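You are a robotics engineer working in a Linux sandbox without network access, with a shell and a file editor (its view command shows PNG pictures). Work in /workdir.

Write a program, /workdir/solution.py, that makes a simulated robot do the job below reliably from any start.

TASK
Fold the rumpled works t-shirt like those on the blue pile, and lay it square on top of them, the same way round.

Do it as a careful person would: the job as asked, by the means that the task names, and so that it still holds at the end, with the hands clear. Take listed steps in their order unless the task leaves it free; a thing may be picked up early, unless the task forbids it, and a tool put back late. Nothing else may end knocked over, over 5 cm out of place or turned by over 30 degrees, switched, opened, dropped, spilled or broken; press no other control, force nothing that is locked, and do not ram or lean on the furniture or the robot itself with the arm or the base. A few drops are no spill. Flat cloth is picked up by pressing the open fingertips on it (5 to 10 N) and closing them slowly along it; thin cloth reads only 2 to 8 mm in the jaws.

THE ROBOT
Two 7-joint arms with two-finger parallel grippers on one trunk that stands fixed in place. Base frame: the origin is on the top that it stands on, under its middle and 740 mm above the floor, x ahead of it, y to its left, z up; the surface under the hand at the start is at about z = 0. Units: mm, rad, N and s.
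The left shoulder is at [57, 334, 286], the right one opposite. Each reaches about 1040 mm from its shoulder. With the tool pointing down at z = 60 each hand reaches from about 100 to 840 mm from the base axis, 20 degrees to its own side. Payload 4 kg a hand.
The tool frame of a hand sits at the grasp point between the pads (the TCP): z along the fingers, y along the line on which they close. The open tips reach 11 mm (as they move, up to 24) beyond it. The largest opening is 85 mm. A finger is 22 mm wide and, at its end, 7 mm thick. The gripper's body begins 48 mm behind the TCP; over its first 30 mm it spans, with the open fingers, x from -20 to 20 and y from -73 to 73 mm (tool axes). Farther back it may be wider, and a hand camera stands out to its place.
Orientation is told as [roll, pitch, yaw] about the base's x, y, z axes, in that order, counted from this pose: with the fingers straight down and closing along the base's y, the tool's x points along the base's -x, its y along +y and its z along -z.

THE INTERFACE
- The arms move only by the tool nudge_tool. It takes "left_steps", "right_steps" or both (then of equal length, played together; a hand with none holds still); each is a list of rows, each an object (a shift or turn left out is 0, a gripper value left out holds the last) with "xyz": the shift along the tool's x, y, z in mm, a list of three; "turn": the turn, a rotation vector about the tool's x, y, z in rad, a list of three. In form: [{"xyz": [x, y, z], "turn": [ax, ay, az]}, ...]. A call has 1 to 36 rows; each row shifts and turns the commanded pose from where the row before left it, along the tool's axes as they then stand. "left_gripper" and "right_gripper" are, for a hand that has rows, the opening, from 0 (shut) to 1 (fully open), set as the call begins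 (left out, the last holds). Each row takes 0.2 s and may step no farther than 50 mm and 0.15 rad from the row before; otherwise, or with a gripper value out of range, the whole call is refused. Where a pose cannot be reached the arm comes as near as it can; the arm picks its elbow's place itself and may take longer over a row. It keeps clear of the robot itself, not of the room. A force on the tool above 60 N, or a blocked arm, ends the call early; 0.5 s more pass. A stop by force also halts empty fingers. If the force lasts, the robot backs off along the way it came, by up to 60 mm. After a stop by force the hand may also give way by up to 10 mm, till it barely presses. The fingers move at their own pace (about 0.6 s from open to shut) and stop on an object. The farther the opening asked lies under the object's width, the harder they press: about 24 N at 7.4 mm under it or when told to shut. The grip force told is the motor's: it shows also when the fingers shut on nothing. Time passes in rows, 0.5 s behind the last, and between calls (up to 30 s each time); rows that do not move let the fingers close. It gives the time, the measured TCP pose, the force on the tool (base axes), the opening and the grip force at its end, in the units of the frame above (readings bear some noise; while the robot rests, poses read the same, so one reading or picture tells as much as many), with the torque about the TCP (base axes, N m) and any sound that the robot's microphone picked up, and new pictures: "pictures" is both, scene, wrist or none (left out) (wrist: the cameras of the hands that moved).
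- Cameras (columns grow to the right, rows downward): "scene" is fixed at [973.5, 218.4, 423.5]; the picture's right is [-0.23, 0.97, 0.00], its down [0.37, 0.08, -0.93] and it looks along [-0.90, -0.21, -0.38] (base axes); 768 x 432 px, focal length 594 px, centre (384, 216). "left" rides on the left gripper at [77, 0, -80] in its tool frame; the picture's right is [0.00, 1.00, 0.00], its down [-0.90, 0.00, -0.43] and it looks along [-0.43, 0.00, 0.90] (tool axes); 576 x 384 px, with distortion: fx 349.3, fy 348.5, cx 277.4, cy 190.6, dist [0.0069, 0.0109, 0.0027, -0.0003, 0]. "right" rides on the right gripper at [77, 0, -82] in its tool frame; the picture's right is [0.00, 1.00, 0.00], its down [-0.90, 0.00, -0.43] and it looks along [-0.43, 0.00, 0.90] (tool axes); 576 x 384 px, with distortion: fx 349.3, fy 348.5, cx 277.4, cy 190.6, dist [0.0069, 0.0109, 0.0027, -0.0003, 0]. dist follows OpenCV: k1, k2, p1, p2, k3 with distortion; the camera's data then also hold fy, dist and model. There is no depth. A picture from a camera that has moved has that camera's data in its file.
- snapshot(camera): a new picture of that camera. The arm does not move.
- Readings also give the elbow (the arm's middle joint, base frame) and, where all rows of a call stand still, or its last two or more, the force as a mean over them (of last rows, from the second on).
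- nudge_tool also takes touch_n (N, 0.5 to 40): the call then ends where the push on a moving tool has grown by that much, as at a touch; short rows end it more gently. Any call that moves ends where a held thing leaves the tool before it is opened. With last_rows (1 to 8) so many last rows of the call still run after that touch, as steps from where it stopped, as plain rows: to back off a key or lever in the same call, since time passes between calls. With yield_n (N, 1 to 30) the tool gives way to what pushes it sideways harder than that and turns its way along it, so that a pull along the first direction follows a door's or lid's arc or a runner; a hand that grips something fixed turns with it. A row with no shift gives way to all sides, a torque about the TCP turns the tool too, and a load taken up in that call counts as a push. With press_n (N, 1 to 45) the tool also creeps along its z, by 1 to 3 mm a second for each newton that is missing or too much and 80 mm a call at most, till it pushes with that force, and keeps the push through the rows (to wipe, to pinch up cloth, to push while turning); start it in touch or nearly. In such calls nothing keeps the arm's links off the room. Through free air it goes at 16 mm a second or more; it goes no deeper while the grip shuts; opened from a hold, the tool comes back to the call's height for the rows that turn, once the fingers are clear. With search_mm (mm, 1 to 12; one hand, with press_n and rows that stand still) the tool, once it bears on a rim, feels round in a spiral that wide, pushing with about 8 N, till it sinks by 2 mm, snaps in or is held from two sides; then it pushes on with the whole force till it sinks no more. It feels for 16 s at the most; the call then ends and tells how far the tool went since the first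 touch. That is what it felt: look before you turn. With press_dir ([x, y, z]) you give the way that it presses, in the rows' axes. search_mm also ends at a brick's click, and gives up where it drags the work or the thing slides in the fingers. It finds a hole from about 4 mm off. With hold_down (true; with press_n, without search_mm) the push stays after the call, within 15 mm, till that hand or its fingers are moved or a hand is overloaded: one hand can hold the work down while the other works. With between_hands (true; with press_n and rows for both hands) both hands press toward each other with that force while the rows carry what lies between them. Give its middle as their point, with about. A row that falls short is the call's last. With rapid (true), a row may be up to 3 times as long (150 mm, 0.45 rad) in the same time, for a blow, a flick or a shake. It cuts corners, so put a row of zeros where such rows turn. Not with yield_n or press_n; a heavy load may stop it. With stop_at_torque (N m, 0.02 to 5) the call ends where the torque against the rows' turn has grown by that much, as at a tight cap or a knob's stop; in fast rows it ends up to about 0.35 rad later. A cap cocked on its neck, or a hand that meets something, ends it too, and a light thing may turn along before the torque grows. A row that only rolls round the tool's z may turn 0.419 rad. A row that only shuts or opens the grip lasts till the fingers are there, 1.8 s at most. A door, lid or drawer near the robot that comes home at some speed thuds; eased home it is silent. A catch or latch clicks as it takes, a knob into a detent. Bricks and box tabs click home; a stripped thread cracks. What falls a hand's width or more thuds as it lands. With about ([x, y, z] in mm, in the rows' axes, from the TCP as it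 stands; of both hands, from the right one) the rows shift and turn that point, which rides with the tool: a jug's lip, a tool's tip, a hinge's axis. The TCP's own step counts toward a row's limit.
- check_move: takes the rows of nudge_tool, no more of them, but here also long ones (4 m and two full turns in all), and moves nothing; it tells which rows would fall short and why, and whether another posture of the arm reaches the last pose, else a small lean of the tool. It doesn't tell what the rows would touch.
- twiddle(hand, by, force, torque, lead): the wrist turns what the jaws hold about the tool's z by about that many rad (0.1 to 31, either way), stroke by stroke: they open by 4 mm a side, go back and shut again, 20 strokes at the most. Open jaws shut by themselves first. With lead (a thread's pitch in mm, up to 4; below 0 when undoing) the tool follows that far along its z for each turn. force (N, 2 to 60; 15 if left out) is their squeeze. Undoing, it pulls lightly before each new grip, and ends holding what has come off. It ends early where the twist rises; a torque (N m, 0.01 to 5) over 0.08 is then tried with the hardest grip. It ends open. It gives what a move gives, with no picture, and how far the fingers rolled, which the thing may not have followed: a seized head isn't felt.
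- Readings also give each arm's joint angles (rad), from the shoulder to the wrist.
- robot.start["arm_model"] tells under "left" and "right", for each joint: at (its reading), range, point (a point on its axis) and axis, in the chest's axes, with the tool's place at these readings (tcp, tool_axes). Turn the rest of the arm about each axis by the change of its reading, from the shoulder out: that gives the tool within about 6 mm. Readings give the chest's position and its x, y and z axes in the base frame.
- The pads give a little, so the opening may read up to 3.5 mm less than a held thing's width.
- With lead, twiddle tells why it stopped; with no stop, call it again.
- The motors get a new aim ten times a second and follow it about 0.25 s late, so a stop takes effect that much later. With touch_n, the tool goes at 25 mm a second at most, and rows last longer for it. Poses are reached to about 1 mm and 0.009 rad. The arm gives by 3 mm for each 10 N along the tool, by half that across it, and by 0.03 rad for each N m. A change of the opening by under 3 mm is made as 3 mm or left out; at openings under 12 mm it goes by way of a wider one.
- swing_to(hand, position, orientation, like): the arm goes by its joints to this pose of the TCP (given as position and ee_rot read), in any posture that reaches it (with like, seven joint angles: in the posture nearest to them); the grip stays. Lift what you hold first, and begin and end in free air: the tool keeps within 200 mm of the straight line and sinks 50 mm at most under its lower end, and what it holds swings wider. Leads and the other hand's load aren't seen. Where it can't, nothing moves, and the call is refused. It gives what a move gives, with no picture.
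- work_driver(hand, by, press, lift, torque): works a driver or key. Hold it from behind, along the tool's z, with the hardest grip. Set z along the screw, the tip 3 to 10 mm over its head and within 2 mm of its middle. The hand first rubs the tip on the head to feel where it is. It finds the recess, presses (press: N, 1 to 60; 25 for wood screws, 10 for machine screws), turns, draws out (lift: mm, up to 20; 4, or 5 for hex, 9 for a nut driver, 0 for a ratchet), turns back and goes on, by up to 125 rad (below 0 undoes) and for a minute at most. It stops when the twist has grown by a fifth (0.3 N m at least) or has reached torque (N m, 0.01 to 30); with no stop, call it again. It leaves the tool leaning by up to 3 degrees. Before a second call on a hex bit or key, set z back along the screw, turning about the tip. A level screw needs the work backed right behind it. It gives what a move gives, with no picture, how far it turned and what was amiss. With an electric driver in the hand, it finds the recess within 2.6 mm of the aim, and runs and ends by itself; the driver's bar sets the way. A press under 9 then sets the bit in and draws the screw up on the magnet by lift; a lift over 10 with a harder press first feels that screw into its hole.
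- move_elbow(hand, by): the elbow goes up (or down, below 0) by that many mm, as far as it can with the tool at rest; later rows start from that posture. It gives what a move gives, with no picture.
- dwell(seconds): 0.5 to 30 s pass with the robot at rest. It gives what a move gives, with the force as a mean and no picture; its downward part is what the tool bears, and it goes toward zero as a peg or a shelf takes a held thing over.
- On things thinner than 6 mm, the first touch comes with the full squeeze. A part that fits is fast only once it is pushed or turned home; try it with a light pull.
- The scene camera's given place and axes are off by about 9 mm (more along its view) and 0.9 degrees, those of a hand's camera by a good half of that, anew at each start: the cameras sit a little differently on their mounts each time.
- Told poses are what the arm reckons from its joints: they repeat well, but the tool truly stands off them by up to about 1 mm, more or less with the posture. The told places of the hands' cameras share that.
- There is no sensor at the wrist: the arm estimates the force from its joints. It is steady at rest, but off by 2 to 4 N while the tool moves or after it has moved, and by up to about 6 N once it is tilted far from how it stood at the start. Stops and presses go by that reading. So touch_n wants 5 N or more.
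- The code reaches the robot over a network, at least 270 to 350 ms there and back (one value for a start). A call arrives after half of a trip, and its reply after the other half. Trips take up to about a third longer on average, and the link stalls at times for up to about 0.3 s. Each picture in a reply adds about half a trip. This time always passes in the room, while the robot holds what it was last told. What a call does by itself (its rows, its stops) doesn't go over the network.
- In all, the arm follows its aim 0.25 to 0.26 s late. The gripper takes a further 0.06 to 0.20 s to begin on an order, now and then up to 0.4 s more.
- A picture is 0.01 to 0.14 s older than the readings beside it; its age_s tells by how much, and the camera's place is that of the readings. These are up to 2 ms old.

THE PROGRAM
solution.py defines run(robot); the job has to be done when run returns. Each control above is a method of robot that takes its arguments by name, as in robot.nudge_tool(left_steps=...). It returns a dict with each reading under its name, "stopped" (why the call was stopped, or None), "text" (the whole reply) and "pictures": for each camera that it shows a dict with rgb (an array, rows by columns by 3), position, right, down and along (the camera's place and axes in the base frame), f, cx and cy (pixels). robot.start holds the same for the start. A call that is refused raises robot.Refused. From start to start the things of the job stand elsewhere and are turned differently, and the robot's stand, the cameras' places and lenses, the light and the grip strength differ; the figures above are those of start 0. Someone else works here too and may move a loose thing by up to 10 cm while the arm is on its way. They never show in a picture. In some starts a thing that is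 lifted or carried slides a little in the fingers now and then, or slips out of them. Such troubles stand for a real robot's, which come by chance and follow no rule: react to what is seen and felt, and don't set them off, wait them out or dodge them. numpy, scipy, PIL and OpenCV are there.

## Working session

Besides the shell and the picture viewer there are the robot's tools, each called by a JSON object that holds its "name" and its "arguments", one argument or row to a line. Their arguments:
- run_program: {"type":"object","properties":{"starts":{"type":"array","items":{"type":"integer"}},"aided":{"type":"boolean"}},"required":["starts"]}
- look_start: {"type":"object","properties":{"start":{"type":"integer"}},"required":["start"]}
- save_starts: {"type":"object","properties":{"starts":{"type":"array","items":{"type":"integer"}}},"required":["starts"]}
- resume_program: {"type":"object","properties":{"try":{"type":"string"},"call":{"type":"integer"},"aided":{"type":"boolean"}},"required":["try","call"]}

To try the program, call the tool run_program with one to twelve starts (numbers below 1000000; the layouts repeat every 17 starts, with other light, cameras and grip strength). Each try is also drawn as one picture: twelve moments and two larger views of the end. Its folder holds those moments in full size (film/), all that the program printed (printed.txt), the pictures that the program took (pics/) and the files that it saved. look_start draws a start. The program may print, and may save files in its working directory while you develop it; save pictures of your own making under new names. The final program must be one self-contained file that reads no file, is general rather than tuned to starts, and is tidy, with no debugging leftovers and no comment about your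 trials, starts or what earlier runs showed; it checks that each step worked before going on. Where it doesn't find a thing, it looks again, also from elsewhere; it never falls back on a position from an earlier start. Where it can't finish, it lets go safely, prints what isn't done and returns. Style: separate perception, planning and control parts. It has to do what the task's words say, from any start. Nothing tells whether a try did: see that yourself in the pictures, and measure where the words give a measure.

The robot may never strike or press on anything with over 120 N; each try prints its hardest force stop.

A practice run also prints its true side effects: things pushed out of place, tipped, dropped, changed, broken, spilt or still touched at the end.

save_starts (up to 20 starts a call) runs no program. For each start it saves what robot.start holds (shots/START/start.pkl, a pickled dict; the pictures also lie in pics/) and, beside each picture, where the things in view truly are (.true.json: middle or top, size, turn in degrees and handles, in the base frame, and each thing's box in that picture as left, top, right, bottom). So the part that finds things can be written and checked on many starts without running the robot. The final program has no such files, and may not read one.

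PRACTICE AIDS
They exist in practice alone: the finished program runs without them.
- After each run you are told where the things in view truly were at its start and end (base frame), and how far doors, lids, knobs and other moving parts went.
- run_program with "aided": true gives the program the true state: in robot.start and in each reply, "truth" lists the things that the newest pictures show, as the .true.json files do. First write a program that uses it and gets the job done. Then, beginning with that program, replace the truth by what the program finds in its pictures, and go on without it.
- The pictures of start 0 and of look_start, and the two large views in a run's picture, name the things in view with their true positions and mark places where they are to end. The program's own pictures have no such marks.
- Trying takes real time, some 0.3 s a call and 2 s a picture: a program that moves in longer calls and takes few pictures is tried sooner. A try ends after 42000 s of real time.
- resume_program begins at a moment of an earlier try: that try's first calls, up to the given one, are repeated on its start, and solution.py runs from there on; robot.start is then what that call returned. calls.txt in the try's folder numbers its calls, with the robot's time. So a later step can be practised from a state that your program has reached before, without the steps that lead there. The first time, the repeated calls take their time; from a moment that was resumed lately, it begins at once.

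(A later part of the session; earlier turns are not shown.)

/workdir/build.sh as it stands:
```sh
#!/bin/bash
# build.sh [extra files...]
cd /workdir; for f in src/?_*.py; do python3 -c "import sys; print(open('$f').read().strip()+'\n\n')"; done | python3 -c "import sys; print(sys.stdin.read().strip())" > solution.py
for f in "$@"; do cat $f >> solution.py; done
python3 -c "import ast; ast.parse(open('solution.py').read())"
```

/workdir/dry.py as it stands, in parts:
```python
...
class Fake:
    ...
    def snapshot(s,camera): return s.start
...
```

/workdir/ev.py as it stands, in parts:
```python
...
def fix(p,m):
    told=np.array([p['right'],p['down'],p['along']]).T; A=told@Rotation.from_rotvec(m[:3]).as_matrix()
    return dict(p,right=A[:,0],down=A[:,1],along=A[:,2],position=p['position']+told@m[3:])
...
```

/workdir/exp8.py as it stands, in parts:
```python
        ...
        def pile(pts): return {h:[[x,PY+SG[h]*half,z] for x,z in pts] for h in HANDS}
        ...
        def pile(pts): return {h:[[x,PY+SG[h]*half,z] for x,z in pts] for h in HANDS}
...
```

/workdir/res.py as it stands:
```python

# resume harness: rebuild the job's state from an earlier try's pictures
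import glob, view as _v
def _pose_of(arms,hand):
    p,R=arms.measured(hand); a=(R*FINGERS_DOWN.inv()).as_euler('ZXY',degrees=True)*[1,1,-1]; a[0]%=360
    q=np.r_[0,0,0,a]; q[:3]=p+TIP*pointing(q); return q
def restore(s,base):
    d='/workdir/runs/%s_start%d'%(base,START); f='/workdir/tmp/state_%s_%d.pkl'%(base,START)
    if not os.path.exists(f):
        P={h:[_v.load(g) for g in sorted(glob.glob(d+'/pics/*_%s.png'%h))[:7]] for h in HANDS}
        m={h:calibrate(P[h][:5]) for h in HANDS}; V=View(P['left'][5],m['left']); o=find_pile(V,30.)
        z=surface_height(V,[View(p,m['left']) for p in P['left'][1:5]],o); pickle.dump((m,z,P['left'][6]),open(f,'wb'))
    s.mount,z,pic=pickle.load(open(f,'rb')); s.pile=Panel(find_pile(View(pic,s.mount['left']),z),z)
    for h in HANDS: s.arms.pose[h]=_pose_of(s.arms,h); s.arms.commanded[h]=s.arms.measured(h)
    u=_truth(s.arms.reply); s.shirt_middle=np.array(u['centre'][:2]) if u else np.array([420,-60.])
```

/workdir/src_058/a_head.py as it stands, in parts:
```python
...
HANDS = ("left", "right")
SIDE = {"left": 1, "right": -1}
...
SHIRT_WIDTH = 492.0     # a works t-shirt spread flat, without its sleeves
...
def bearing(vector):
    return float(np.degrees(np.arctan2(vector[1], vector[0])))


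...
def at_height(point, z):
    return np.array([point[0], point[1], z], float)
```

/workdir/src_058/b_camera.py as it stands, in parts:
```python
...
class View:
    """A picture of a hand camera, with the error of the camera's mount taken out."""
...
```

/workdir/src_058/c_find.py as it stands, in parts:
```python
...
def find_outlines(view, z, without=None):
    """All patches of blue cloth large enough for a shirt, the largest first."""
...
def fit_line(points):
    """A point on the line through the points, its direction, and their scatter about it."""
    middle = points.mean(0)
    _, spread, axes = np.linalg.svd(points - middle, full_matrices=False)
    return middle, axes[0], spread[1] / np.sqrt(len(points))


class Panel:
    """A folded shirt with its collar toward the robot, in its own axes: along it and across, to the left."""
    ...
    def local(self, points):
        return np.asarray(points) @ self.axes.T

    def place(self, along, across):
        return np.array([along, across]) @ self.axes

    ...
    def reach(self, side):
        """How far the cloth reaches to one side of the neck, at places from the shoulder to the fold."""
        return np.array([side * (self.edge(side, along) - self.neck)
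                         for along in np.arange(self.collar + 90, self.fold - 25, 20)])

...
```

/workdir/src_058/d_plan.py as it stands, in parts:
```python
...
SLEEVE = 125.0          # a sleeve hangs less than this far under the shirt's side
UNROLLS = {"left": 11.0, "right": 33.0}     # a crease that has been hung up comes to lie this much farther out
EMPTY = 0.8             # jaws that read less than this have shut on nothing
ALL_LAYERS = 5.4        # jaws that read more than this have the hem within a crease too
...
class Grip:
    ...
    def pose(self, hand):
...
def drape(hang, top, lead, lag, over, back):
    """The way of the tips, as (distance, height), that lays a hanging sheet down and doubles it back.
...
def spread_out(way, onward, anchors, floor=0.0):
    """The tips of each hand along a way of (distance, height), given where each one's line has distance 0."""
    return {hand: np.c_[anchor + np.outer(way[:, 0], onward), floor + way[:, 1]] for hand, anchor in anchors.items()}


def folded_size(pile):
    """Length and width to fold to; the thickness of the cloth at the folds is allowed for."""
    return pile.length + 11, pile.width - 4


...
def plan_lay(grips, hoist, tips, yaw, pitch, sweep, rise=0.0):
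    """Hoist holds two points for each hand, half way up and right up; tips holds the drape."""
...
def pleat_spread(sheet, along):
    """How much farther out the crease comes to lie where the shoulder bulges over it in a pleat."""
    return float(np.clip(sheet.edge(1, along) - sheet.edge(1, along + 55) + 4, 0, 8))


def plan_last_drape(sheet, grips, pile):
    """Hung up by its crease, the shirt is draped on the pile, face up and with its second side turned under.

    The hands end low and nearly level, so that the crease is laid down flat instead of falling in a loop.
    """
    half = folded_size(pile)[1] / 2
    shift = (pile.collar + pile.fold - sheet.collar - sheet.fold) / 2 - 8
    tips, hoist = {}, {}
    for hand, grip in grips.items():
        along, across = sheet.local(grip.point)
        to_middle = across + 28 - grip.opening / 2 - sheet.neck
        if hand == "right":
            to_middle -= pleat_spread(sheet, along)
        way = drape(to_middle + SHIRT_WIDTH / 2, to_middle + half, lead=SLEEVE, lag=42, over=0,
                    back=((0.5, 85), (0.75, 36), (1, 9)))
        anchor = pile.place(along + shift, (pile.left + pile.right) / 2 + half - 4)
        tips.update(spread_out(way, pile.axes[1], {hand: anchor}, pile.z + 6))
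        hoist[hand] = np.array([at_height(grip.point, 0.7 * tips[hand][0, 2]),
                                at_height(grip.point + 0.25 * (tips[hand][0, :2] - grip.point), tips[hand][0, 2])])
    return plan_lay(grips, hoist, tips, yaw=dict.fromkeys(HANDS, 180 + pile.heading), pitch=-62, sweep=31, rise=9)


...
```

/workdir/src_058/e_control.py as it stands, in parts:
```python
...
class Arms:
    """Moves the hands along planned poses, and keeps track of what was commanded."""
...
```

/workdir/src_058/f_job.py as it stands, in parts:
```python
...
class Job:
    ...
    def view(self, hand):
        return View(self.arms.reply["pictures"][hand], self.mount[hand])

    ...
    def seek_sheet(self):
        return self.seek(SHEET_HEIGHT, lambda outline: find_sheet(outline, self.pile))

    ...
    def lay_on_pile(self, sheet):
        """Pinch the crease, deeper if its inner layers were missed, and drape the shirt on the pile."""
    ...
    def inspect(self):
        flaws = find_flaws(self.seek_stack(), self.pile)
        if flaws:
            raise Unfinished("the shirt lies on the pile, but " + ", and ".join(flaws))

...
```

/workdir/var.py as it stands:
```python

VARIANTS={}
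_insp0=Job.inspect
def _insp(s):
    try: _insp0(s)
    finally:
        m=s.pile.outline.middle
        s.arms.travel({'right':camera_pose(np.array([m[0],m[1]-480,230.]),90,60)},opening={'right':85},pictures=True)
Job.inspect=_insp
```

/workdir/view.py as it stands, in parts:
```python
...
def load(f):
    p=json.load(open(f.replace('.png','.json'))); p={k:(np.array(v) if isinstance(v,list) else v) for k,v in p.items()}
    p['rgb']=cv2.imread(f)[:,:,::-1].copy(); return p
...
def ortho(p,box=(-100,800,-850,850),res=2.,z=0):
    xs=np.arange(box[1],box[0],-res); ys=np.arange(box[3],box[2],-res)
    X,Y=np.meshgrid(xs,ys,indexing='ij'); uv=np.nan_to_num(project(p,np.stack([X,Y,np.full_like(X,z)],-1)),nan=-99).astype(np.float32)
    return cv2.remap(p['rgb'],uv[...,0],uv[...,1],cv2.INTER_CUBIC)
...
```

View /workdir/tmp/m.png

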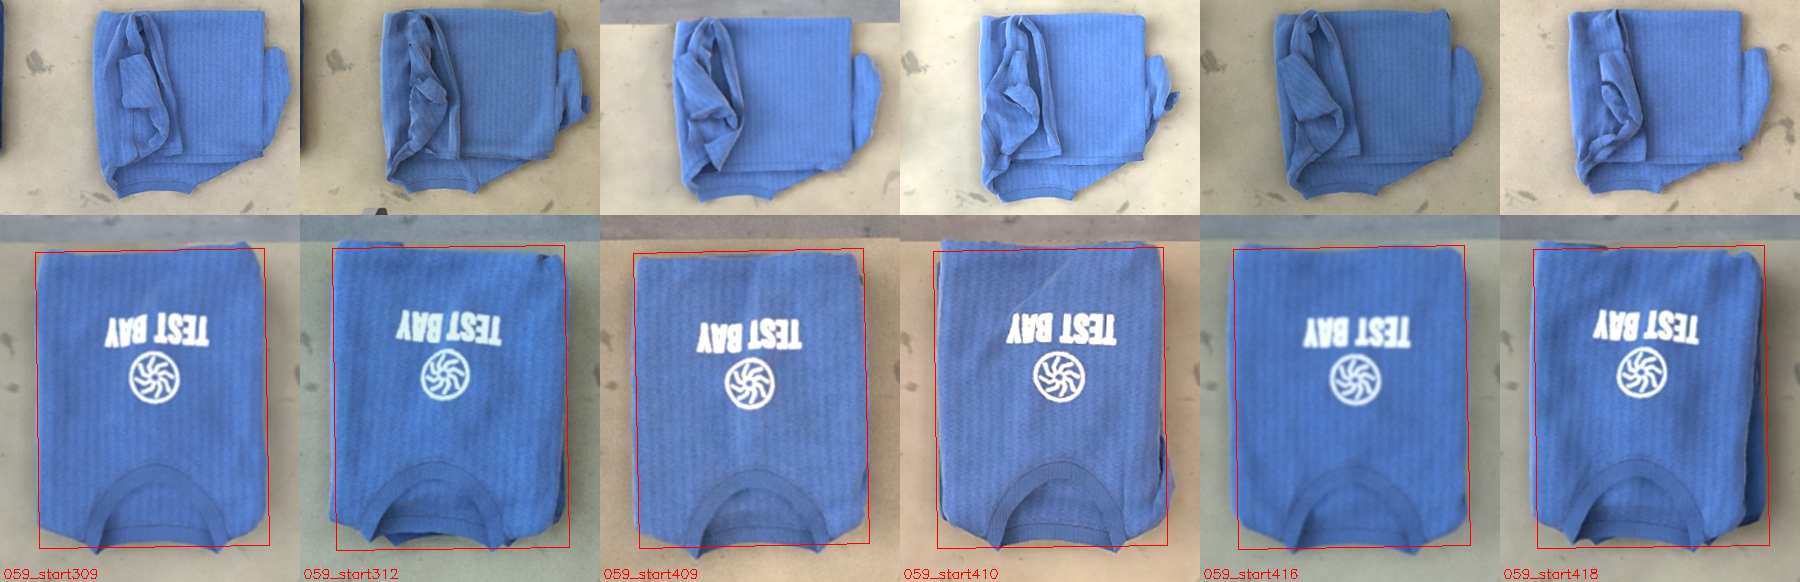

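```bash
cd /workdir && for r in runs/059*; do echo == $r; grep -E "lay_on_pile" $r/log.txt | grep -E "pinch.press|try_hold|lay.carry" | sed -E 's/^([0-9]+) ([a-z_.]+)\[[0-9]+\].* l \[.*\] F-?[0-9]+ (w[0-9.]+) \| r \[.*\] F-?[0-9]+ (w[0-9.]+)/\1:\3,\4/' | tr '\n' ' '; echo; done; cat runs/059_start312/log.txt | cut -c1-190 | sed -n '45,110p'
```

```text
== runs/059_start309
56:w56.9,w56.4 57:w18.8,w18.4 58:w7.2,w7.2 59:w6.8,w6.5 60:w6.5,w6.5 61:w6.5,w6.5 62:w6.5,w6.5 63:w6.0,w6.5 
== runs/059_start312
50:w56.3,w56.3 51:w19.6,w18.7 52:w7.7,w4.4 60:w66.4,w67.1 61:w18.7,w20.5 62:w8.4,w8.4 63:w7.9,w7.9 64:w7.9,w7.9 65:w7.9,w7.7 66:w7.7,w7.7 67:w7.9,w7.7 
== runs/059_start409
53:w56.8,w56.8 54:w19.6,w19.2 55:w7.6,w7.6 56:w7.1,w7.1 57:w7.1,w7.1 58:w7.1,w6.9 59:w7.1,w6.9 60:w7.1,w6.9 
== runs/059_start410
50:w56.6,w56.2 51:w18.2,w17.9 52:w6.8,w8.7 53:w6.8,w4.6 54:w6.5,w4.6 55:w29.6,w30.4 62:w66.5,w66.9 63:w17.5,w18.2 64:w9.5,w8.7 65:w9.5,w8.7 66:w9.5,w8.4 67:w9.5,w7.6 68:w9.1,w7.6 69:w8.7,w7.6 
== runs/059_start416
53:w57.3,w56.8 54:w20.0,w19.2 55:w6.9,w8.4 56:w6.0,w7.6 57:w5.2,w7.6 58:w4.8,w7.1 59:w4.8,w7.1 60:w4.3,w7.1 
== runs/059_start418
50:w56.7,w56.3 51:w18.5,w19.6 52:w6.3,w4.5 60:w66.8,w66.8 61:w19.2,w19.2 62:w8.0,w8.0 63:w7.7,w7.7 64:w7.7,w7.7 65:w7.7,w7.3 66:w7.3,w7.3 67:w7.3,w7.3 
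32 fold_in_half.lay.release.play[7] t=110.3 08:26:32  | l [322, 150, 133] F0 w29.9 | r [322, -300, 133] F-3 w30.4
33 fold_in_half.seek_sheet.seek.travel[0] t=114.2 08:26:38  | l [343, 374, 564] F0 w29.9 | r [322, -300, 133] F-3 w30.4
34 fold_in_half.seek_sheet.seek.travel[0] t=122.4 08:26:48  | l [343, 373, 564] F0 w29.9 | r [293, -75, 564] F-2 w30.4
35 fold_in_half.seek_sheet.seek.travel.move.play[2] t=124.1 08:26:51  | l [343, 374, 564] F0 w85.1 | r [293, -75, 564] F-2 w85.1
      cloth [[305, 158, 2], [313, -305, 2], [430, -360, 1], [447, 146, 1]] neck [251.0, -85.0, 2.0] top 35.0 c [447.0, -80.0, 8.0] size None
      panel z27 deg 0.9 collar 300 fold 663 len 362 left 506 right 225 w 281 neck 364 logo [543.6 366.7] full 0.94 True
      panel z10 deg 0.8 collar 242 fold 604 len 363 left 158 right -326 w 484 neck -88 logo None full 0.84 True
36 fold_first_side.take.travel[0] t=128.2 08:26:58  | l [343, 374, 564] F0 w85.1 | r [402, 152, 121] F0 w85.1
37 fold_first_side.take.travel[0] t=131.8 08:27:03  | l [576, 153, 121] F0 w85.1 | r [402, 152, 121] F0 w85.1
38 fold_first_side.take.travel.move.play[2] t=133.0 08:27:06  | l [576, 153, 121] F0 w85.1 | r [402, 152, 121] F0 w85.1
      cloth [[305, 158, 2], [313, -305, 2], [430, -360, 1], [447, 146, 1]] neck [251.0, -85.0, 2.0] top 35.0 c [447.0, -80.0, 8.0] size None
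39 fold_first_side.take.pinch.press[5] t=135.3 08:27:23  | l [576, 153, 22] F3 w56.3 | r [402, 152, 23] F2 w56.3
40 fold_first_side.take.pinch.press[1] t=137.0 08:28:32  | l [578, 151, 27] F8 w16.7 | r [404, 152, 28] F9 w16.7
41 fold_first_side.take.pinch.press[1] t=138.6 08:29:40  | l [577, 152, 28] F6 w5.3 | r [404, 153, 28] F5 w6.4
42 fold_first_side.lay.carry.move.play[10] t=141.8 08:31:18  | l [580, -21, 54] F0 w4.8 | r [410, -72, 51] F-1 w3.5
43 fold_first_side.lay.release.play[7] t=144.6 08:32:16  | l [579, -54, 145] F0 w29.9 | r [410, -107, 143] F-1 w29.7
44 fold_first_side.seek_sheet.seek.travel[0] t=149.1 08:32:30  | l [343, 374, 564] F0 w29.9 | r [409, -107, 142] F-2 w29.7
45 fold_first_side.seek_sheet.seek.travel[0] t=154.2 08:32:37  | l [343, 374, 563] F0 w29.9 | r [285, -90, 564] F-2 w29.7
46 fold_first_side.seek_sheet.seek.travel.move.play[2] t=156.1 08:32:42  | l [343, 374, 563] F0 w85.1 | r [285, -90, 564] F-2 w84.7
      cloth [[313, -97, 32], [321, -290, 2], [429, -360, 1], [431, -44, 49]] neck [253.0, -71.0, 2.0] top 63.0 c [452.0, -107.0, 12.0] size None
      panel z27 deg 1.0 collar 301 fold 663 len 362 left 505 right 224 w 281 neck 363 logo [544.3 365.8] full 0.95 True
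      panel z10 deg 0.0 collar 242 fold 612 len 370 left 60 right -294 w 354 neck -69 logo None full 0.83 True
47 lay_on_pile.take.travel[0] t=163.2 08:32:59  | l [343, 374, 563] F0 w85.1 | r [339, 34, 125] F-1 w84.7
48 lay_on_pile.take.travel[0] t=167.1 08:33:07  | l [580, 44, 125] F0 w85.1 | r [338, 34, 125] F-1 w84.7
49 lay_on_pile.take.travel.move.play[2] t=168.3 08:33:10  | l [580, 44, 125] F0 w85.1 | r [338, 34, 125] F-1 w84.7
      cloth [[313, -97, 32], [321, -290, 2], [429, -360, 1], [431, -44, 49]] neck [253.0, -71.0, 2.0] top 63.0 c [452.0, -107.0, 12.0] size None
50 lay_on_pile.take.pinch.press[5] t=170.6 08:33:32  | l [581, 44, 28] F6 w56.3 | r [338, 34, 30] F8 w56.3
51 lay_on_pile.take.pinch.press[1] t=172.1 08:34:19  | l [582, 41, 32] F10 w19.6 | r [340, 35, 34] F16 w18.7
52 lay_on_pile.take.pinch.press[1] t=173.8 08:35:26  | l [581, 44, 33] F8 w7.7 | r [340, 35, 34] F11 w4.4
53 lay_on_pile.take.release.play[7] t=177.8 08:37:22  | l [580, 45, 119] F0 w29.9 | r [336, 33, 119] F-3 w30.4
54 lay_on_pile.seek_sheet.seek.travel[0] t=181.7 08:37:29  | l [343, 374, 563] F1 w29.9 | r [336, 33, 119] F-3 w30.4
55 lay_on_pile.seek_sheet.seek.travel[0] t=185.7 08:37:36  | l [343, 374, 563] F1 w29.9 | r [288, -147, 564] F-3 w30.4
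56 lay_on_pile.seek_sheet.seek.travel.move.play[2] t=187.5 08:37:41  | l [343, 374, 563] F1 w85.1 | r [289, -147, 564] F-2 w85.1
      cloth [[313, -84, 32], [315, -269, 2], [413, -352, 1], [434, -33, 49]] neck [253.0, -55.0, 2.0] top 62.0 c [451.0, -95.0, 11.0] size None
      panel z27 deg 0.8 collar 300 fold 662 len 362 left 507 right 227 w 280 neck 364 logo [543.2 367.3] full 0.95 True
      panel z10 deg -1.4 collar 246 fold 615 len 369 left 78 right -268 w 346 neck -44 logo None full 0.81 True
57 lay_on_pile.take.travel[0] t=193.9 08:37:55  | l [343, 374, 563] F1 w85.1 | r [347, 38, 122] F0 w85.1
58 lay_on_pile.take.travel[0] t=197.9 08:38:02  | l [584, 41, 123] F1 w85.1 | r [347, 38, 123] F0 w85.1
59 lay_on_pile.take.travel.move.play[2] t=199.3 08:38:05  | l [584, 41, 123] F1 w85.1 | r [347, 39, 123] F0 w85.1
      cloth [[313, -84, 32], [315, -269, 2], [413, -352, 1], [434, -33, 49]] neck [253.0, -55.0, 2.0] top 62.0 c [451.0, -95.0, 11.0] size None
60 lay_on_pile.take.pinch.press[5] t=201.5 08:38:26  | l [584, 41, 26] F4 w66.4 | r [347, 39, 26] F7 w67.1
61 lay_on_pile.take.pinch.press[1] t=203.9 08:39:51  | l [586, 38, 31] F12 w18.7 | r [349, 42, 31] F13 w20.5
62 lay_on_pile.take.pinch.press[1] t=205.7 08:41:11  | l [586, 41, 32] F7 w8.4 | r [349, 41, 34] F7 w8.4
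63 lay_on_pile.try_hold.carry.move.play[3] t=207.2 08:42:21  | l [584, 41, 58] F0 w7.9 | r [347, 39, 58] F-3 w7.9
64 lay_on_pile.lay.carry.move.play[10] t=210.0 08:43:56  | l [583, 52, 385] F-1 w7.9 | r [347, 26, 379] F-1 w7.9
65 lay_on_pile.lay.carry.move.play[14] t=213.7 08:45:47  | l [609, 340, 533] F0 w7.9 | r [384, 306, 519] F0 w7.7
66 lay_on_pile.lay.carry.move.play[9] t=216.4 08:47:14  | l [618, 486, 312] F0 w7.7 | r [382, 463, 293] F-2 w7.7
67 lay_on_pile.lay.carry.move.play[10] t=219.3 08:49:06  | l [623, 246, 64] F1 w7.9 | r [385, 249, 62] F0 w7.7
68 lay_on_pile.lay.release.play[7] t=221.8 08:50:14  | l [624, 215, 171] F0 w29.9 | r [383, 218, 168] F-1 w30.4
69 smooth.seek_stack.travel[0] t=227.8 08:50:25  | l [624, 215, 170] F0 w29.9 | r [290, -141, 564] F-2 w30.4
70 smooth.seek_stack.travel[0] t=232.2 08:50:33  | l [344, 374, 564] F1 w29.9 | r [290, -141, 564] F-2 w30.4
71 smooth.seek_stack.travel.move.play[2] t=233.9 08:50:38  | l [344, 374, 564] F0 w85.1 | r [290, -141, 564] F-2 w85.1
      cloth [[368, 370, 49], [355, 440, 41], [485, 343, 40], [432, 401, 47]] neck [312.0, 395.0, 41.0] top 77.0 c [498.0, 375.0, 52.0] size None
72 smooth.pat.travel[0] t=237.7 08:50:43  | l [408, 462, 169] F0 w85.1 | r [290, -141, 564] F-2 w85.1
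73 smooth.pat.travel.move.play[2] t=239.4 08:50:45  | l [408, 462, 170] F0 w41.6 | r [290, -141, 564] F-2 w85.1
74 smooth.pat.press[7] t=241.6 08:50:59  | l [408, 462, 71] F4 w41.6 | r [290, -141, 564] F-2 w85.1
75 smooth.pat.press[6] t=243.6 08:51:41  | l [477, 463, 71] F4 w41.6 | r [290, -141, 564] F-2 w85.1
76 smooth.pat.press[6] t=245.7 08:52:34  | l [545, 464, 71] F3 w41.6 | r [290, -141, 564] F-2 w85.1
77 smooth.pat.press[6] t=247.8 08:53:34  | l [614, 465, 72] F4 w41.6 | r [290, -141, 564] F-2 w85.1
78 smooth.pat.press[7] t=250.0 08:54:22  | l [614, 370, 70] F1 w41.6 | r [290, -141, 564] F-2 w85.1
79 smooth.pat.press[6] t=252.0 08:55:07  | l [546, 369, 72] F4 w42.0 | r [290, -141, 564] F-2 w85.1
80 smooth.pat.press[6] t=254.1 08:55:53  | l [478, 368, 73] F8 w42.0 | r [290, -141, 564] F-2 w85.1
81 smooth.pat.press[6] t=256.1 08:56:44  | l [410, 367, 70] F3 w41.6 | r [290, -141, 564] F-2 w85.1
82 smooth.pat.press[6] t=258.2 08:57:30  | l [411, 292, 71] F4 w41.6 | r [290, -141, 564] F-2 w85.1
83 smooth.pat.press[6] t=260.2 08:58:24  | l [479, 293, 71] F6 w42.0 | r [290, -141, 564] F-2 w85.1
84 smooth.pat.press[6] t=262.3 08:59:16  | l [548, 294, 72] F4 w42.0 | r [290, -141, 564] F-2 w85.1
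```

```bash
cd /workdir && cp tmp/m.png tmp/keep_059.png && cp src_050/*.py src/ && python3 - <<'E'
p='src/d_plan.py'; s=open(p).read()
old='''        tips.update(spread_out(way, pile.axes[1], {hand: anchor}, pile.z + 6))
'''
new=old+'''        tips[hand][:, :2] += np.outer(SKEW * np.array([1, 1, 1, 0.5, 0.25, 0]), pile.axes[0])
'''
assert old in s; s=s.replace(old,new)
s=s.replace('EMPTY = 0.8 ','SKEW = 9.0              # hung up by its crease, the shirt hangs this far toward its collar\nEMPTY = 0.8 ')
open(p,'w').write(s)
E
diff -r src src_050; ./build.sh dev.py var.py res.py x11.py
```

```text
diff -r src/d_plan.py src_050/d_plan.py
21d20
< SKEW = 9.0              # hung up by its crease, the shirt hangs this far toward its collar
338d336
<         tips[hand][:, :2] += np.outer(SKEW * np.array([1, 1, 1, 0.5, 0.25, 0]), pile.axes[0])
```

{"name": "resume_program", "arguments": {
  "try": "050_start312",
  "call": 46,
  "aided": true
}}

```text
start 312: the program ran to its end; ended at 203 s after 20 calls; force stops 0; side effects: none; picture: runs/060_start312/film.png
truly, at the start (base frame, mm): works t-shirt middle [427.0, -88.0, 12.0], its own corners (two of the hem, then the upper outer ends) [[368.0, 124.0, 2.0], [360.0, -373.0, 2.0], [477.0, -103.0, 34.0], [576.0, -89.0, 28.0]], the middle of its top edge [237.0, 3.0, 2.0], 37% lying open; folded works t-shirt middle [477.0, 374.0, 29.0], turned 91.0 degrees; folded works t-shirt middle [459.0, 369.0, 9.0], turned 89.0 degrees
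truly, at the end (base frame, mm): works t-shirt middle [496.0, 373.0, 52.0], its own corners (two of the hem, then the upper outer ends) [[363.0, 371.0, 41.0], [353.0, 425.0, 41.0], [444.0, 324.0, 40.0], [486.0, 398.0, 44.0]], the middle of its top edge [307.0, 369.0, 41.0], 28% lying open; folded works t-shirt middle [477.0, 373.0, 29.0], turned 91.0 degrees; folded works t-shirt middle [460.0, 369.0, 9.0], turned 88.0 degrees
Done: the shirt lies folded on the pile.
```

{"name": "resume_program", "arguments": {
  "try": "050_start309",
  "call": 58,
  "aided": true
}}

```text
start 309: the program ran to its end; ended at 225 s after 20 calls; force stops 0; side effects: none; picture: runs/061_start309/film.png
truly, at the start (base frame, mm): works t-shirt middle [476.0, -84.0, 12.0], its own corners (two of the hem, then the upper outer ends) [[431.0, 132.0, 2.0], [390.0, -364.0, 2.0], [524.0, -102.0, 34.0], [624.0, -95.0, 28.0]], the middle of its top edge [292.0, 20.0, 2.0], 37% lying open; folded works t-shirt middle [476.0, 374.0, 29.0], turned 91.0 degrees; folded works t-shirt middle [459.0, 369.0, 9.0], turned 89.0 degrees
truly, at the end (base frame, mm): works t-shirt middle [499.0, 376.0, 52.0], its own corners (two of the hem, then the upper outer ends) [[380.0, 411.0, 42.0], [349.0, 435.0, 41.0], [465.0, 312.0, 40.0], [438.0, 407.0, 44.0]], the middle of its top edge [309.0, 371.0, 41.0], 27% lying open; folded works t-shirt middle [476.0, 374.0, 29.0], turned 91.0 degrees; folded works t-shirt middle [459.0, 369.0, 9.0], turned 89.0 degrees
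Done: the shirt lies folded on the pile.
```

```bash
cd /workdir && python3 t_end2.py 050 060 061 && cp tmp/m.png tmp/keep_060.png; grep -h -E "cloth|panel|spread" runs/060*/log.txt runs/061*/log.txt | cut -c1-170
```

```text
060_start312  -7  -4  -4  -5  -5  -6  -8  -7  -2 |  +4  +6  +0 | collar +4 far +7 -6 +4
061_start309  -5  -3  -5  -4  -6  -6  -7  -6  -3 |  +0  -1  -4 | collar +3 far +16 +4 +3
      panel z27 deg 1.1 collar 302 fold 664 len 362 left 502 right 224 w 278 neck 361 logo [545.3 364.1] full 0.94 True
      cloth [[315, -98, 34], [317, -292, 18], [453, -319, 1], [426, -34, 33]] neck [250.0, -66.0, 2.0] top 51.0 c [448.0, -103.0, 12.0] size None
      panel z27 deg 0.8 collar 300 fold 662 len 362 left 507 right 227 w 280 neck 363 logo [543.5 367.4] full 0.95 True
      panel z10 deg 1.6 collar 238 fold 604 len 366 left 38 right -309 w 347 neck -73 logo None full 0.86 True
spread 1.3578323716326466
      cloth [[315, -98, 34], [317, -292, 18], [453, -319, 1], [426, -34, 33]] neck [250.0, -66.0, 2.0] top 51.0 c [448.0, -103.0, 12.0] size None
      cloth [[363, 371, 41], [353, 425, 41], [444, 324, 40], [486, 398, 44]] neck [307.0, 369.0, 41.0] top 81.0 c [496.0, 373.0, 52.0] size None
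      cloth [[363, 371, 41], [353, 425, 41], [444, 324, 40], [486, 398, 44]] neck [307.0, 369.0, 41.0] top 81.0 c [496.0, 373.0, 52.0] size None
      panel z30 deg 0.8 collar 302 fold 658 len 356 left 504 right 228 w 276 neck 363 logo [541.7 366.8] full 0.95 True
      cloth [[326, -145, 20], [313, -290, 12], [434, -293, 1], [419, -56, 43]] neck [248.0, -73.0, 2.0] top 57.0 c [449.0, -113.0, 11.0] size None
      panel z30 deg 0.8 collar 302 fold 659 len 357 left 504 right 228 w 276 neck 363 logo [541.4 366.6] full 0.95 True
      panel z10 deg 2.9 collar 229 fold 600 len 371 left 17 right -317 w 335 neck -90 logo None full 0.84 True
spread 0.5764518798231464
      cloth [[326, -145, 20], [313, -290, 12], [434, -293, 1], [419, -56, 43]] neck [248.0, -73.0, 2.0] top 57.0 c [449.0, -113.0, 11.0] size None
      cloth [[380, 411, 42], [349, 435, 41], [465, 312, 40], [438, 407, 44]] neck [309.0, 371.0, 41.0] top 80.0 c [499.0, 376.0, 52.0] size None
      cloth [[380, 411, 42], [349, 435, 41], [465, 312, 40], [438, 407, 44]] neck [309.0, 371.0, 41.0] top 80.0 c [499.0, 376.0, 52.0] size None
```

View /workdir/tmp/m.png

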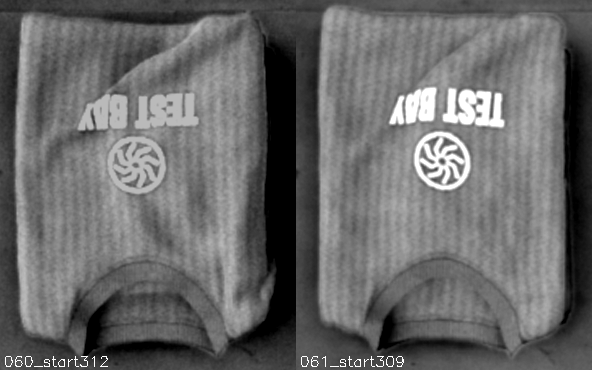

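```bash
cd /workdir && cat > t_head.py <<'E'
# headings of the sheet with its first side turned, by several edges
import sys,glob,pickle,cv2,numpy as np,view,lib,os
from ev import S,fix
cols=[]
for d in sum([sorted(glob.glob('runs/%s*'%a)) for a in sys.argv[1:]],[]):
    k=int(d.split('start')[1]); f='tmp/cal_%s.pkl'%d[5:]
    M=pickle.load(open(f if os.path.exists(f) else glob.glob('tmp/cal_*_start%d.pkl'%k)[0],'rb'))
    for g in sorted(glob.glob(d+'/pics/*_right.png')):
        p=view.load(g)
        if p['position'][2]<600: continue
        O=[o for o in S.find_outlines(S.View(p,M['right']),10.) if o.middle[1]<120 and o.whole]
        if not O: continue
        try: sh=S.Panel(O[0],10.); r=sh.reach(1)
        except S.Unfinished: continue
        if not (340<sh.length<400): continue
        a,c=sh.points.T; P=O[0].points
        def hd(m,turn):
            l=S.fit_line(P[m])[1]; b=(S.bearing(l)-turn+90)%180-90; return b
        far=a>sh.fold-25
        h1=hd(far&(c>sh.right+25)&(c<sh.neck-40),90); h2=hd((a<sh.fold-20)&(a>sh.fold-70)&(c<sh.neck),0)
        h3=hd((a<sh.fold-30)&(a>sh.collar+130)&(c>sh.neck),0)
        print(d[5:],os.path.basename(g)[:3],'open  ' if r.min()>180 else 'turned','heading %+.1f right part of fold %+.1f right edge %+.1f left edge %+.1f | neck-right %.0f'%(sh.heading,h1,h2,h3,sh.neck-sh.right),'fold dev',[int(round(a[abs(c-y)<4].max()-sh.fold)) for y in np.linspace(sh.right+15,sh.left-15,9)],r.astype(int).tolist() if r.min()<180 else '')
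        if r.min()<180:
            m=O[0].middle; box=(m[0]-230,m[0]+190,m[1]-250,m[1]+220); im=view.ortho(fix(p,M['right']),box,1.3,10)[:320,:360]; im=np.clip(im*min(1.6,190/np.median(im[80:200,150:260,2])),0,255).astype(np.uint8)
            cv2.putText(im,d[5:]+' '+os.path.basename(g)[:3],(3,316),0,0.45,(255,0,0),1); cols.append(im)
while len(cols)%4: cols.append(cols[0]*0)
cv2.imwrite('tmp/m.png',np.vstack([np.hstack(cols[i:i+4]) for i in range(0,len(cols),4)])[:,:,::-1])
E
python3 t_head.py 059 060 061
```

```text
059_start309 009 turned heading -15.9 right part of fold -15.4 right edge +3.4 left edge +9.0 | neck-right 323 fold dev [10, 9, 3, -10, -8, 5, -2, 1, 2] [2, 7, 3, 116, 118, 120, 122, 124, 125, 127, 128, 130, 131, 138]<string>:191: RuntimeWarning: Mean of empty slice.
numpy/_core/_methods.py:136: RuntimeWarning: invalid value encountered in divide
  ret = um.true_divide(
Traceback (most recent call last):
  File "/workdir/t_head.py", line 20, in <module>
    h1=hd(far&(c>sh.right+25)&(c<sh.neck-40),90); h2=hd((a<sh.fold-20)&(a>sh.fold-70)&(c<sh.neck),0)
  File "/workdir/t_head.py", line 18, in hd
    l=S.fit_line(P[m])[1]; b=(S.bearing(l)-turn+90)%180-90; return b
      ~~~~~~~~~~^^^^^^
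  File "<string>", line 193, in fit_line
IndexError: index 0 is out of bounds for axis 0 with size 0
```

View /workdir/tmp/m.png

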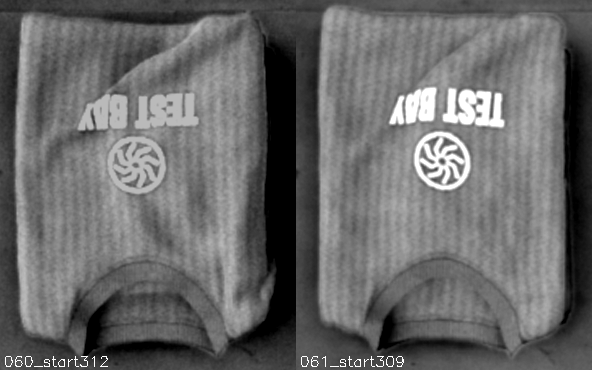

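```bash
cd /workdir && sed -i 's/if not (340<sh.length<400): continue/if not (350<sh.length<385) or abs(sh.heading)>8 or abs(sh.neck-sh.right-246)>45: continue/' t_head.py && python3 t_head.py 059 060 061
```

```text
059_start309 058 open   heading +0.2 right part of fold -1.0 right edge -3.4 left edge -6.3 | neck-right 226 fold dev [-2, -2, 0, 0, 0, 0, 0, -1, -5] 
059_start309 072 turned heading +1.2 right part of fold +0.0 right edge -2.2 left edge +1.1 | neck-right 223 fold dev [-2, -1, 0, 0, 1, 0, 1, -2, 2] [112, 113, 115, 117, 116, 118, 119, 119, 119, 118, 118, 117, 115]
059_start312 052 open   heading +0.8 right part of fold -2.8 right edge -0.4 left edge +4.3 | neck-right 237 fold dev [-5, -6, -1, 0, 1, 1, 0, -5, -2] 
059_start312 066 turned heading +0.0 right part of fold -2.4 right edge -0.8 left edge +1.7 | neck-right 225 fold dev [0, -4, 0, 2, 0, 0, -2, -2, -8] [118, 120, 122, 124, 126, 126, 126, 128, 128, 128, 130, 130, 128]
059_start312 079 turned heading -1.4 right part of fold -4.4 right edge +0.5 left edge -0.6 | neck-right 224 fold dev [0, -5, 0, 1, 2, 1, 0, -5, -12] [110, 114, 117, 119, 122, 122, 123, 123, 124, 124, 124, 121, 121]
059_start409 055 open   heading +0.0 right part of fold -1.0 right edge -3.0 left edge -1.2 | neck-right 235 fold dev [-2, -2, 0, 0, 0, 0, 0, -4, -8] 
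059_start409 069 turned heading +0.5 right part of fold +0.0 right edge -2.2 left edge +1.3 | neck-right 231 fold dev [1, -1, 0, 0, 0, 1, -1, -1, -4] [111, 113, 116, 118, 118, 120, 122, 124, 123, 123, 123, 121, 119]
059_start410 052 open   heading +0.8 right part of fold -0.5 right edge -4.8 left edge +0.3 | neck-right 229 fold dev [-4, -2, 1, 0, 1, 2, 0, -3, -6] 
059_start410 066 turned heading +1.1 right part of fold +0.1 right edge -2.8 left edge +2.7 | neck-right 223 fold dev [-3, -1, 0, 1, 1, 0, 3, -2, 0] [113, 111, 110, 110, 109, 111, 111, 112, 112, 114, 115, 115, 114]
059_start410 081 turned heading +1.2 right part of fold -0.1 right edge -2.5 left edge +0.7 | neck-right 223 fold dev [-3, -1, 0, 1, 0, 0, 1, -2, 1] [106, 107, 109, 109, 106, 106, 105, 107, 108, 108, 108, 107, 105]
059_start416 055 open   heading +0.7 right part of fold -2.5 right edge +4.9 left edge -2.2 | neck-right 230 fold dev [-1, -4, 0, 1, 1, 0, -1, -3, -6] 
059_start416 069 turned heading +0.5 right part of fold -1.9 right edge +4.3 left edge +4.1 | neck-right 222 fold dev [2, -3, 1, 1, 2, 0, -2, -3, -5] [111, 115, 116, 118, 118, 120, 124, 124, 125, 127, 127, 129, 129]
059_start418 052 open   heading -0.3 right part of fold -0.1 right edge -0.5 left edge -3.6 | neck-right 236 fold dev [0, 0, 0, -1, 1, 1, 0, -2, -6] 
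059_start418 066 turned heading +0.9 right part of fold +1.0 right edge -0.4 left edge +3.8 | neck-right 233 fold dev [-1, 0, 1, -1, 0, 1, 1, -2, -2] [104, 106, 108, 107, 109, 109, 110, 112, 114, 113, 115, 115, 116]
059_start418 079 turned heading -0.0 right part of fold +0.0 right edge -0.7 left edge +1.4 | neck-right 237 fold dev [0, 0, 0, 0, 0, 2, 2, -2, -4] [95, 99, 101, 103, 103, 105, 105, 107, 109, 109, 107, 105, 105]
060_start312 066 turned heading +1.9 right part of fold +2.0 right edge +0.0 left edge +1.5 | neck-right 238 fold dev [-1, 0, 1, 1, 0, 1, 0, 0, 3] [110, 111, 112, 112, 113, 112, 114, 113, 115, 114, 113, 113, 108]
060_start312 070 turned heading +1.7 right part of fold +1.6 right edge +0.0 left edge +1.5 | neck-right 237 fold dev [-3, 1, 0, 1, 0, -1, 1, 0, 1] [110, 111, 113, 112, 113, 113, 114, 114, 115, 114, 114, 111, 109]
061_start309 081 turned heading +2.7 right part of fold +2.5 right edge +0.8 left edge +1.3 | neck-right 227 fold dev [-4, -1, 1, 1, -1, -2, 2, 0, 2] [108, 109, 110, 111, 112, 113, 114, 114, 114, 113, 111, 108, 107]
061_start309 084 turned heading +2.8 right part of fold +2.3 right edge +2.8 left edge +1.3 | neck-right 227 fold dev [-5, -1, 1, 1, -1, -1, 3, 0, 0] [108, 109, 111, 111, 112, 113, 114, 114, 115, 113, 110, 107, 106]
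```

View /workdir/tmp/m.png

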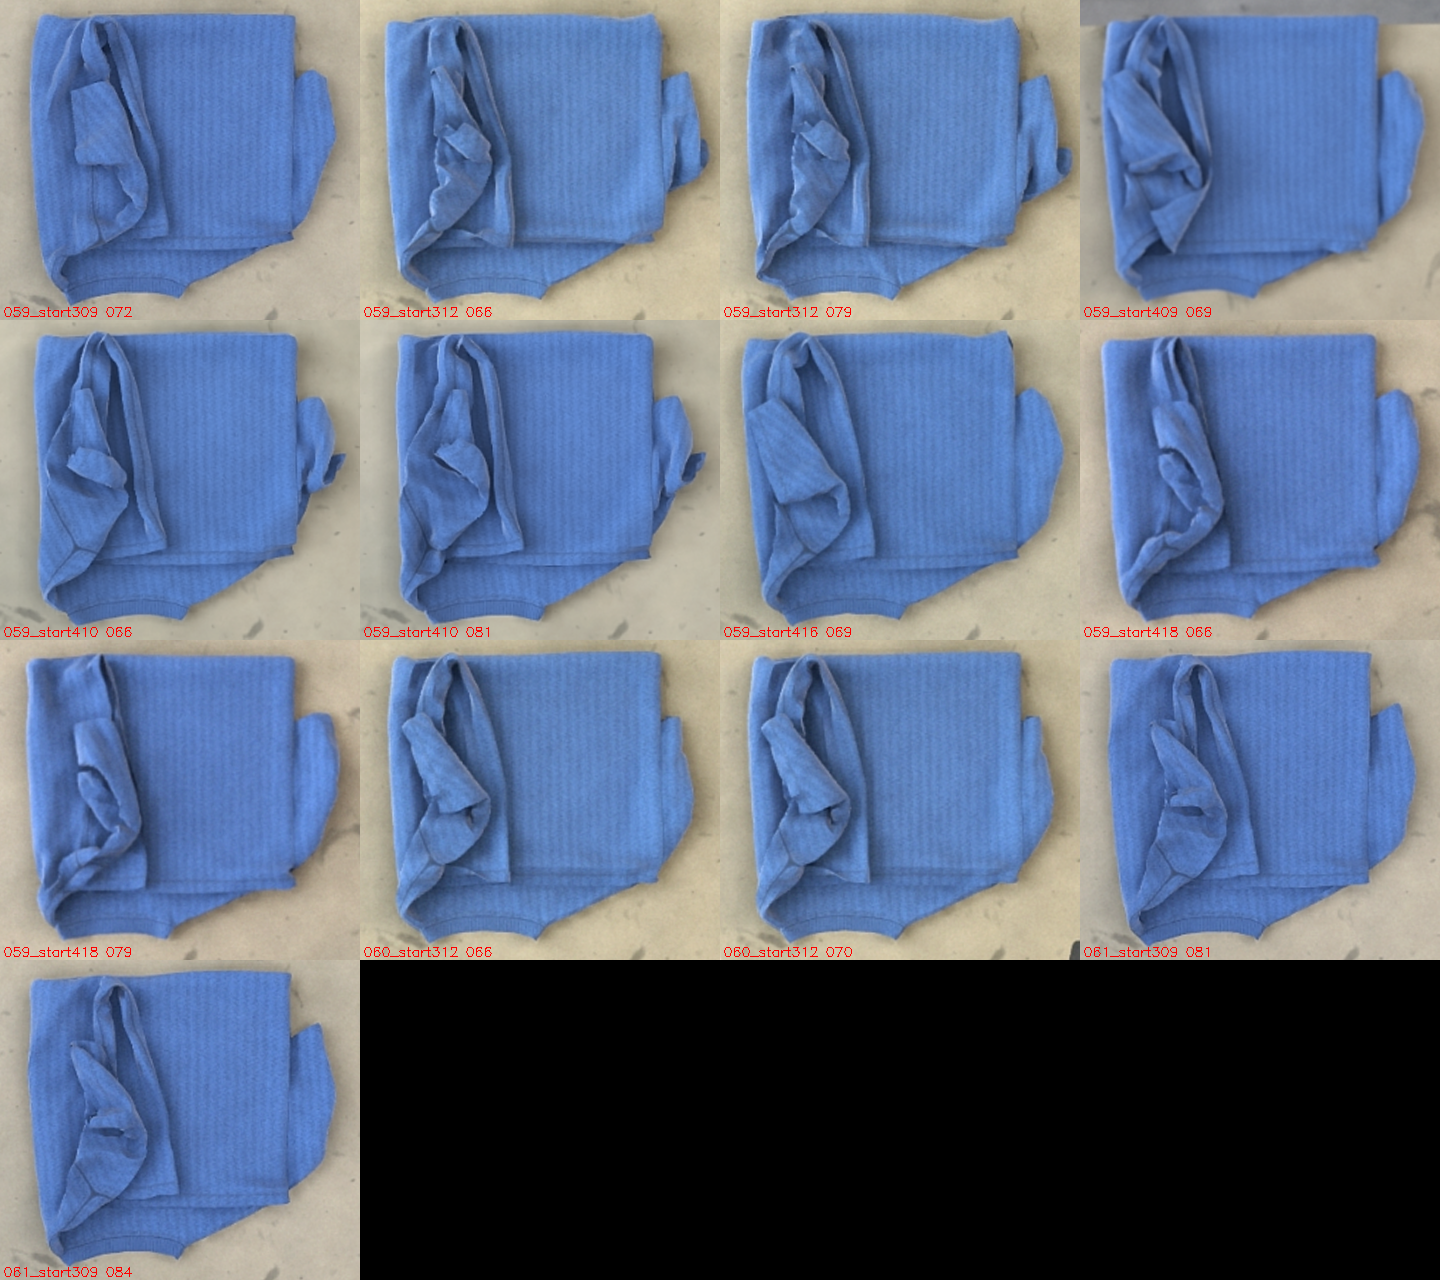

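```bash
cd /workdir && cp src_050/*.py src/ && cat > x12.py <<'E'

VARIANTS={}
X=dict(far=0,near=0,span=0,farend=0)
X.update({62:dict(far=11),63:dict(far=-11),64:dict(span=9)}.get(RUN,{}))
def plan_last_drape(sheet, grips, pile):
    half = folded_size(pile)[1] / 2
    shift = (pile.collar + pile.fold - sheet.collar - sheet.fold) / 2 - 8
    tips, hoist = {}, {}
    for hand, grip in grips.items():
        along, across = sheet.local(grip.point)
        to_middle = across + 28 - grip.opening / 2 - sheet.neck + X['far' if hand=='left' else 'near']
        if hand == "right":
            to_middle -= pleat_spread(sheet, along)
        way = drape(to_middle + SHIRT_WIDTH / 2, to_middle + half, lead=SLEEVE, lag=42, over=0,
                    back=((0.5, 85), (0.75, 36), (1, 9)))
        anchor = pile.place(along + shift + SIDE[hand]*X['span']/2, (pile.left + pile.right) / 2 + half - 4)
        tips.update(spread_out(way, pile.axes[1], {hand: anchor}, pile.z + 6))
        hoist[hand] = np.array([at_height(grip.point, 0.7 * tips[hand][0, 2]),
                                at_height(grip.point + 0.25 * (tips[hand][0, :2] - grip.point), tips[hand][0, 2])])
    return plan_lay(grips, hoist, tips, yaw=dict.fromkeys(HANDS, 180 + pile.heading), pitch=-62, sweep=31, rise=9)
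_carry=Arms.carry
def _c(s,paths,**how):
    r=_carry(s,paths,**how)
    if s.pose['left'][2]>250 or s.pose['left'][4]<-40:
        for c in ('scene','left','right'): s.robot.snapshot(camera=c)
    return r
if RUN==64: Arms.carry=_c
def _do(s):
    restore(s,'050'); A=s.arms; sheet=s.seek_sheet(); print(X)
    s.lay_on_pile(sheet); s.inspect()
Job.do=_do
E
./build.sh dev.py var.py res.py x12.py
```

```text
(no output)
```

{"name": "resume_program", "arguments": {
  "try": "050_start312",
  "call": 46,
  "aided": true
}}

```text
start 312: the program ran to its end; ended at 203 s after 20 calls; force stops 0; side effects: none; picture: runs/062_start312/film.png
truly, at the start (base frame, mm): works t-shirt middle [427.0, -88.0, 12.0], its own corners (two of the hem, then the upper outer ends) [[368.0, 124.0, 2.0], [360.0, -373.0, 2.0], [477.0, -103.0, 34.0], [576.0, -89.0, 28.0]], the middle of its top edge [237.0, 3.0, 2.0], 37% lying open; folded works t-shirt middle [477.0, 374.0, 29.0], turned 91.0 degrees; folded works t-shirt middle [459.0, 369.0, 9.0], turned 89.0 degrees
truly, at the end (base frame, mm): works t-shirt middle [496.0, 370.0, 52.0], its own corners (two of the hem, then the upper outer ends) [[364.0, 369.0, 41.0], [356.0, 433.0, 41.0], [444.0, 326.0, 40.0], [481.0, 399.0, 45.0]], the middle of its top edge [306.0, 367.0, 41.0], 28% lying open; folded works t-shirt middle [478.0, 373.0, 29.0], turned 91.0 degrees; folded works t-shirt middle [461.0, 368.0, 9.0], turned 88.0 degrees
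Done: the shirt lies folded on the pile.
```

{"name": "resume_program", "arguments": {
  "try": "050_start312",
  "call": 46,
  "aided": true
}}

```text
start 312: the program ran to its end; ended at 201 s after 20 calls; force stops 0; side effects: none; picture: runs/063_start312/film.png
truly, at the start (base frame, mm): works t-shirt middle [427.0, -88.0, 12.0], its own corners (two of the hem, then the upper outer ends) [[368.0, 124.0, 2.0], [360.0, -373.0, 2.0], [477.0, -103.0, 34.0], [576.0, -89.0, 28.0]], the middle of its top edge [237.0, 3.0, 2.0], 37% lying open; folded works t-shirt middle [477.0, 374.0, 29.0], turned 91.0 degrees; folded works t-shirt middle [459.0, 369.0, 9.0], turned 89.0 degrees
truly, at the end (base frame, mm): works t-shirt middle [493.0, 376.0, 53.0], its own corners (two of the hem, then the upper outer ends) [[359.0, 371.0, 41.0], [347.0, 415.0, 42.0], [440.0, 335.0, 40.0], [476.0, 402.0, 46.0]], the middle of its top edge [303.0, 381.0, 41.0], 26% lying open; folded works t-shirt middle [476.0, 374.0, 29.0], turned 91.0 degrees; folded works t-shirt middle [459.0, 369.0, 9.0], turned 89.0 degrees
Done: the shirt lies folded on the pile.
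```

{"name": "resume_program", "arguments": {
  "try": "050_start312",
  "call": 46,
  "aided": true
}}

```text
start 312: the program ran to its end; ended at 209 s after 32 calls; force stops 0; side effects: none; picture: runs/064_start312/film.png
truly, at the start (base frame, mm): works t-shirt middle [427.0, -88.0, 12.0], its own corners (two of the hem, then the upper outer ends) [[368.0, 124.0, 2.0], [360.0, -373.0, 2.0], [477.0, -103.0, 34.0], [576.0, -89.0, 28.0]], the middle of its top edge [237.0, 3.0, 2.0], 37% lying open; folded works t-shirt middle [477.0, 374.0, 29.0], turned 91.0 degrees; folded works t-shirt middle [459.0, 369.0, 9.0], turned 89.0 degrees
truly, at the end (base frame, mm): works t-shirt middle [498.0, 372.0, 53.0], its own corners (two of the hem, then the upper outer ends) [[364.0, 373.0, 41.0], [356.0, 421.0, 41.0], [459.0, 334.0, 40.0], [481.0, 394.0, 47.0]], the middle of its top edge [306.0, 387.0, 41.0], 27% lying open; folded works t-shirt middle [477.0, 373.0, 29.0], turned 91.0 degrees; folded works t-shirt middle [460.0, 368.0, 9.0], turned 88.0 degrees
Done: the shirt lies folded on the pile.
```

```bash
cd /workdir && python3 t_end2.py 050 060 062 063 064 && cp tmp/m.png tmp/keep_062.png; ls runs/064*/pics | grep png | tr '\n' ' '; grep -h -E "lay.carry" runs/06[234]*/log.txt | cut -c1-170
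```

```text
060_start312  -7  -4  -4  -5  -5  -6  -8  -7  -2 |  +4  +6  +0 | collar +4 far +7 -6 +4
062_start312  -5  +0  +0  -2  -5  -6  -6  -3  -1 |  +4  +2  -4 | collar +6 far +11 -5 +2
063_start312  -5  -4  -4  -5  -5  -6  -8  -7  -3 |  -1  -1  -4 | collar +9 far +5 -4 -3
064_start312  -5  -4  -4  -5  -5  -6  -8  -5  -1 |  +2  +2  -4 | collar +5 far +7 +0 +6
067_left.png 067_right.png 070_left.png 070_right.png 074_left.png 074_right.png 081_scene.png 082_left.png 083_right.png 085_scene.png 086_left.png 087_right.png 089_scene.png 090_left.png 091_right.png 093_scene.png 094_left.png 095_right.png 100_left.png 100_right.png 102_right.png 11 lay.carry.move.play[10] t=172.3 10:21:14  | l [570, 37, 386] F-2 w7.7 | r [330, 15, 380] F-2 w7.9
12 lay.carry.move.play[14] t=175.9 10:23:15  | l [607, 337, 533] F0 w7.7 | r [376, 303, 517] F-2 w7.7
13 lay.carry.move.play[9] t=178.6 10:24:47  | l [616, 484, 311] F1 w7.7 | r [376, 462, 290] F-2 w7.3
14 lay.carry.move.play[10] t=181.5 10:26:42  | l [621, 246, 64] F3 w7.7 | r [378, 251, 63] F1 w7.7
11 lay.carry.move.play[10] t=171.8 10:34:55  | l [570, 36, 370] F0 w7.7 | r [330, 13, 380] F-2 w6.8
12 lay.carry.move.play[14] t=175.4 10:36:42  | l [609, 338, 512] F0 w7.7 | r [378, 302, 517] F-1 w6.4
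13 lay.carry.move.play[9] t=178.2 10:38:23  | l [616, 483, 288] F1 w7.7 | r [376, 462, 290] F-1 w6.4
14 lay.carry.move.play[9] t=181.0 10:40:27  | l [621, 268, 65] F3 w7.7 | r [380, 251, 62] F1 w6.4
11 lay.carry.move.play[10] t=172.5 10:50:40  | l [570, 37, 379] F-1 w7.7 | r [330, 14, 380] F-2 w6.8
12 lay.carry.move.play[14] t=177.7 10:52:59  | l [612, 338, 523] F0 w7.3 | r [373, 302, 518] F-1 w6.8
13 lay.carry.move.play[9] t=181.8 10:54:47  | l [620, 484, 300] F0 w7.3 | r [372, 461, 290] F-1 w6.8
14 lay.carry.move.play[9] t=186.2 10:57:10  | l [625, 256, 64] F3 w7.7 | r [375, 250, 63] F0 w6.8
```

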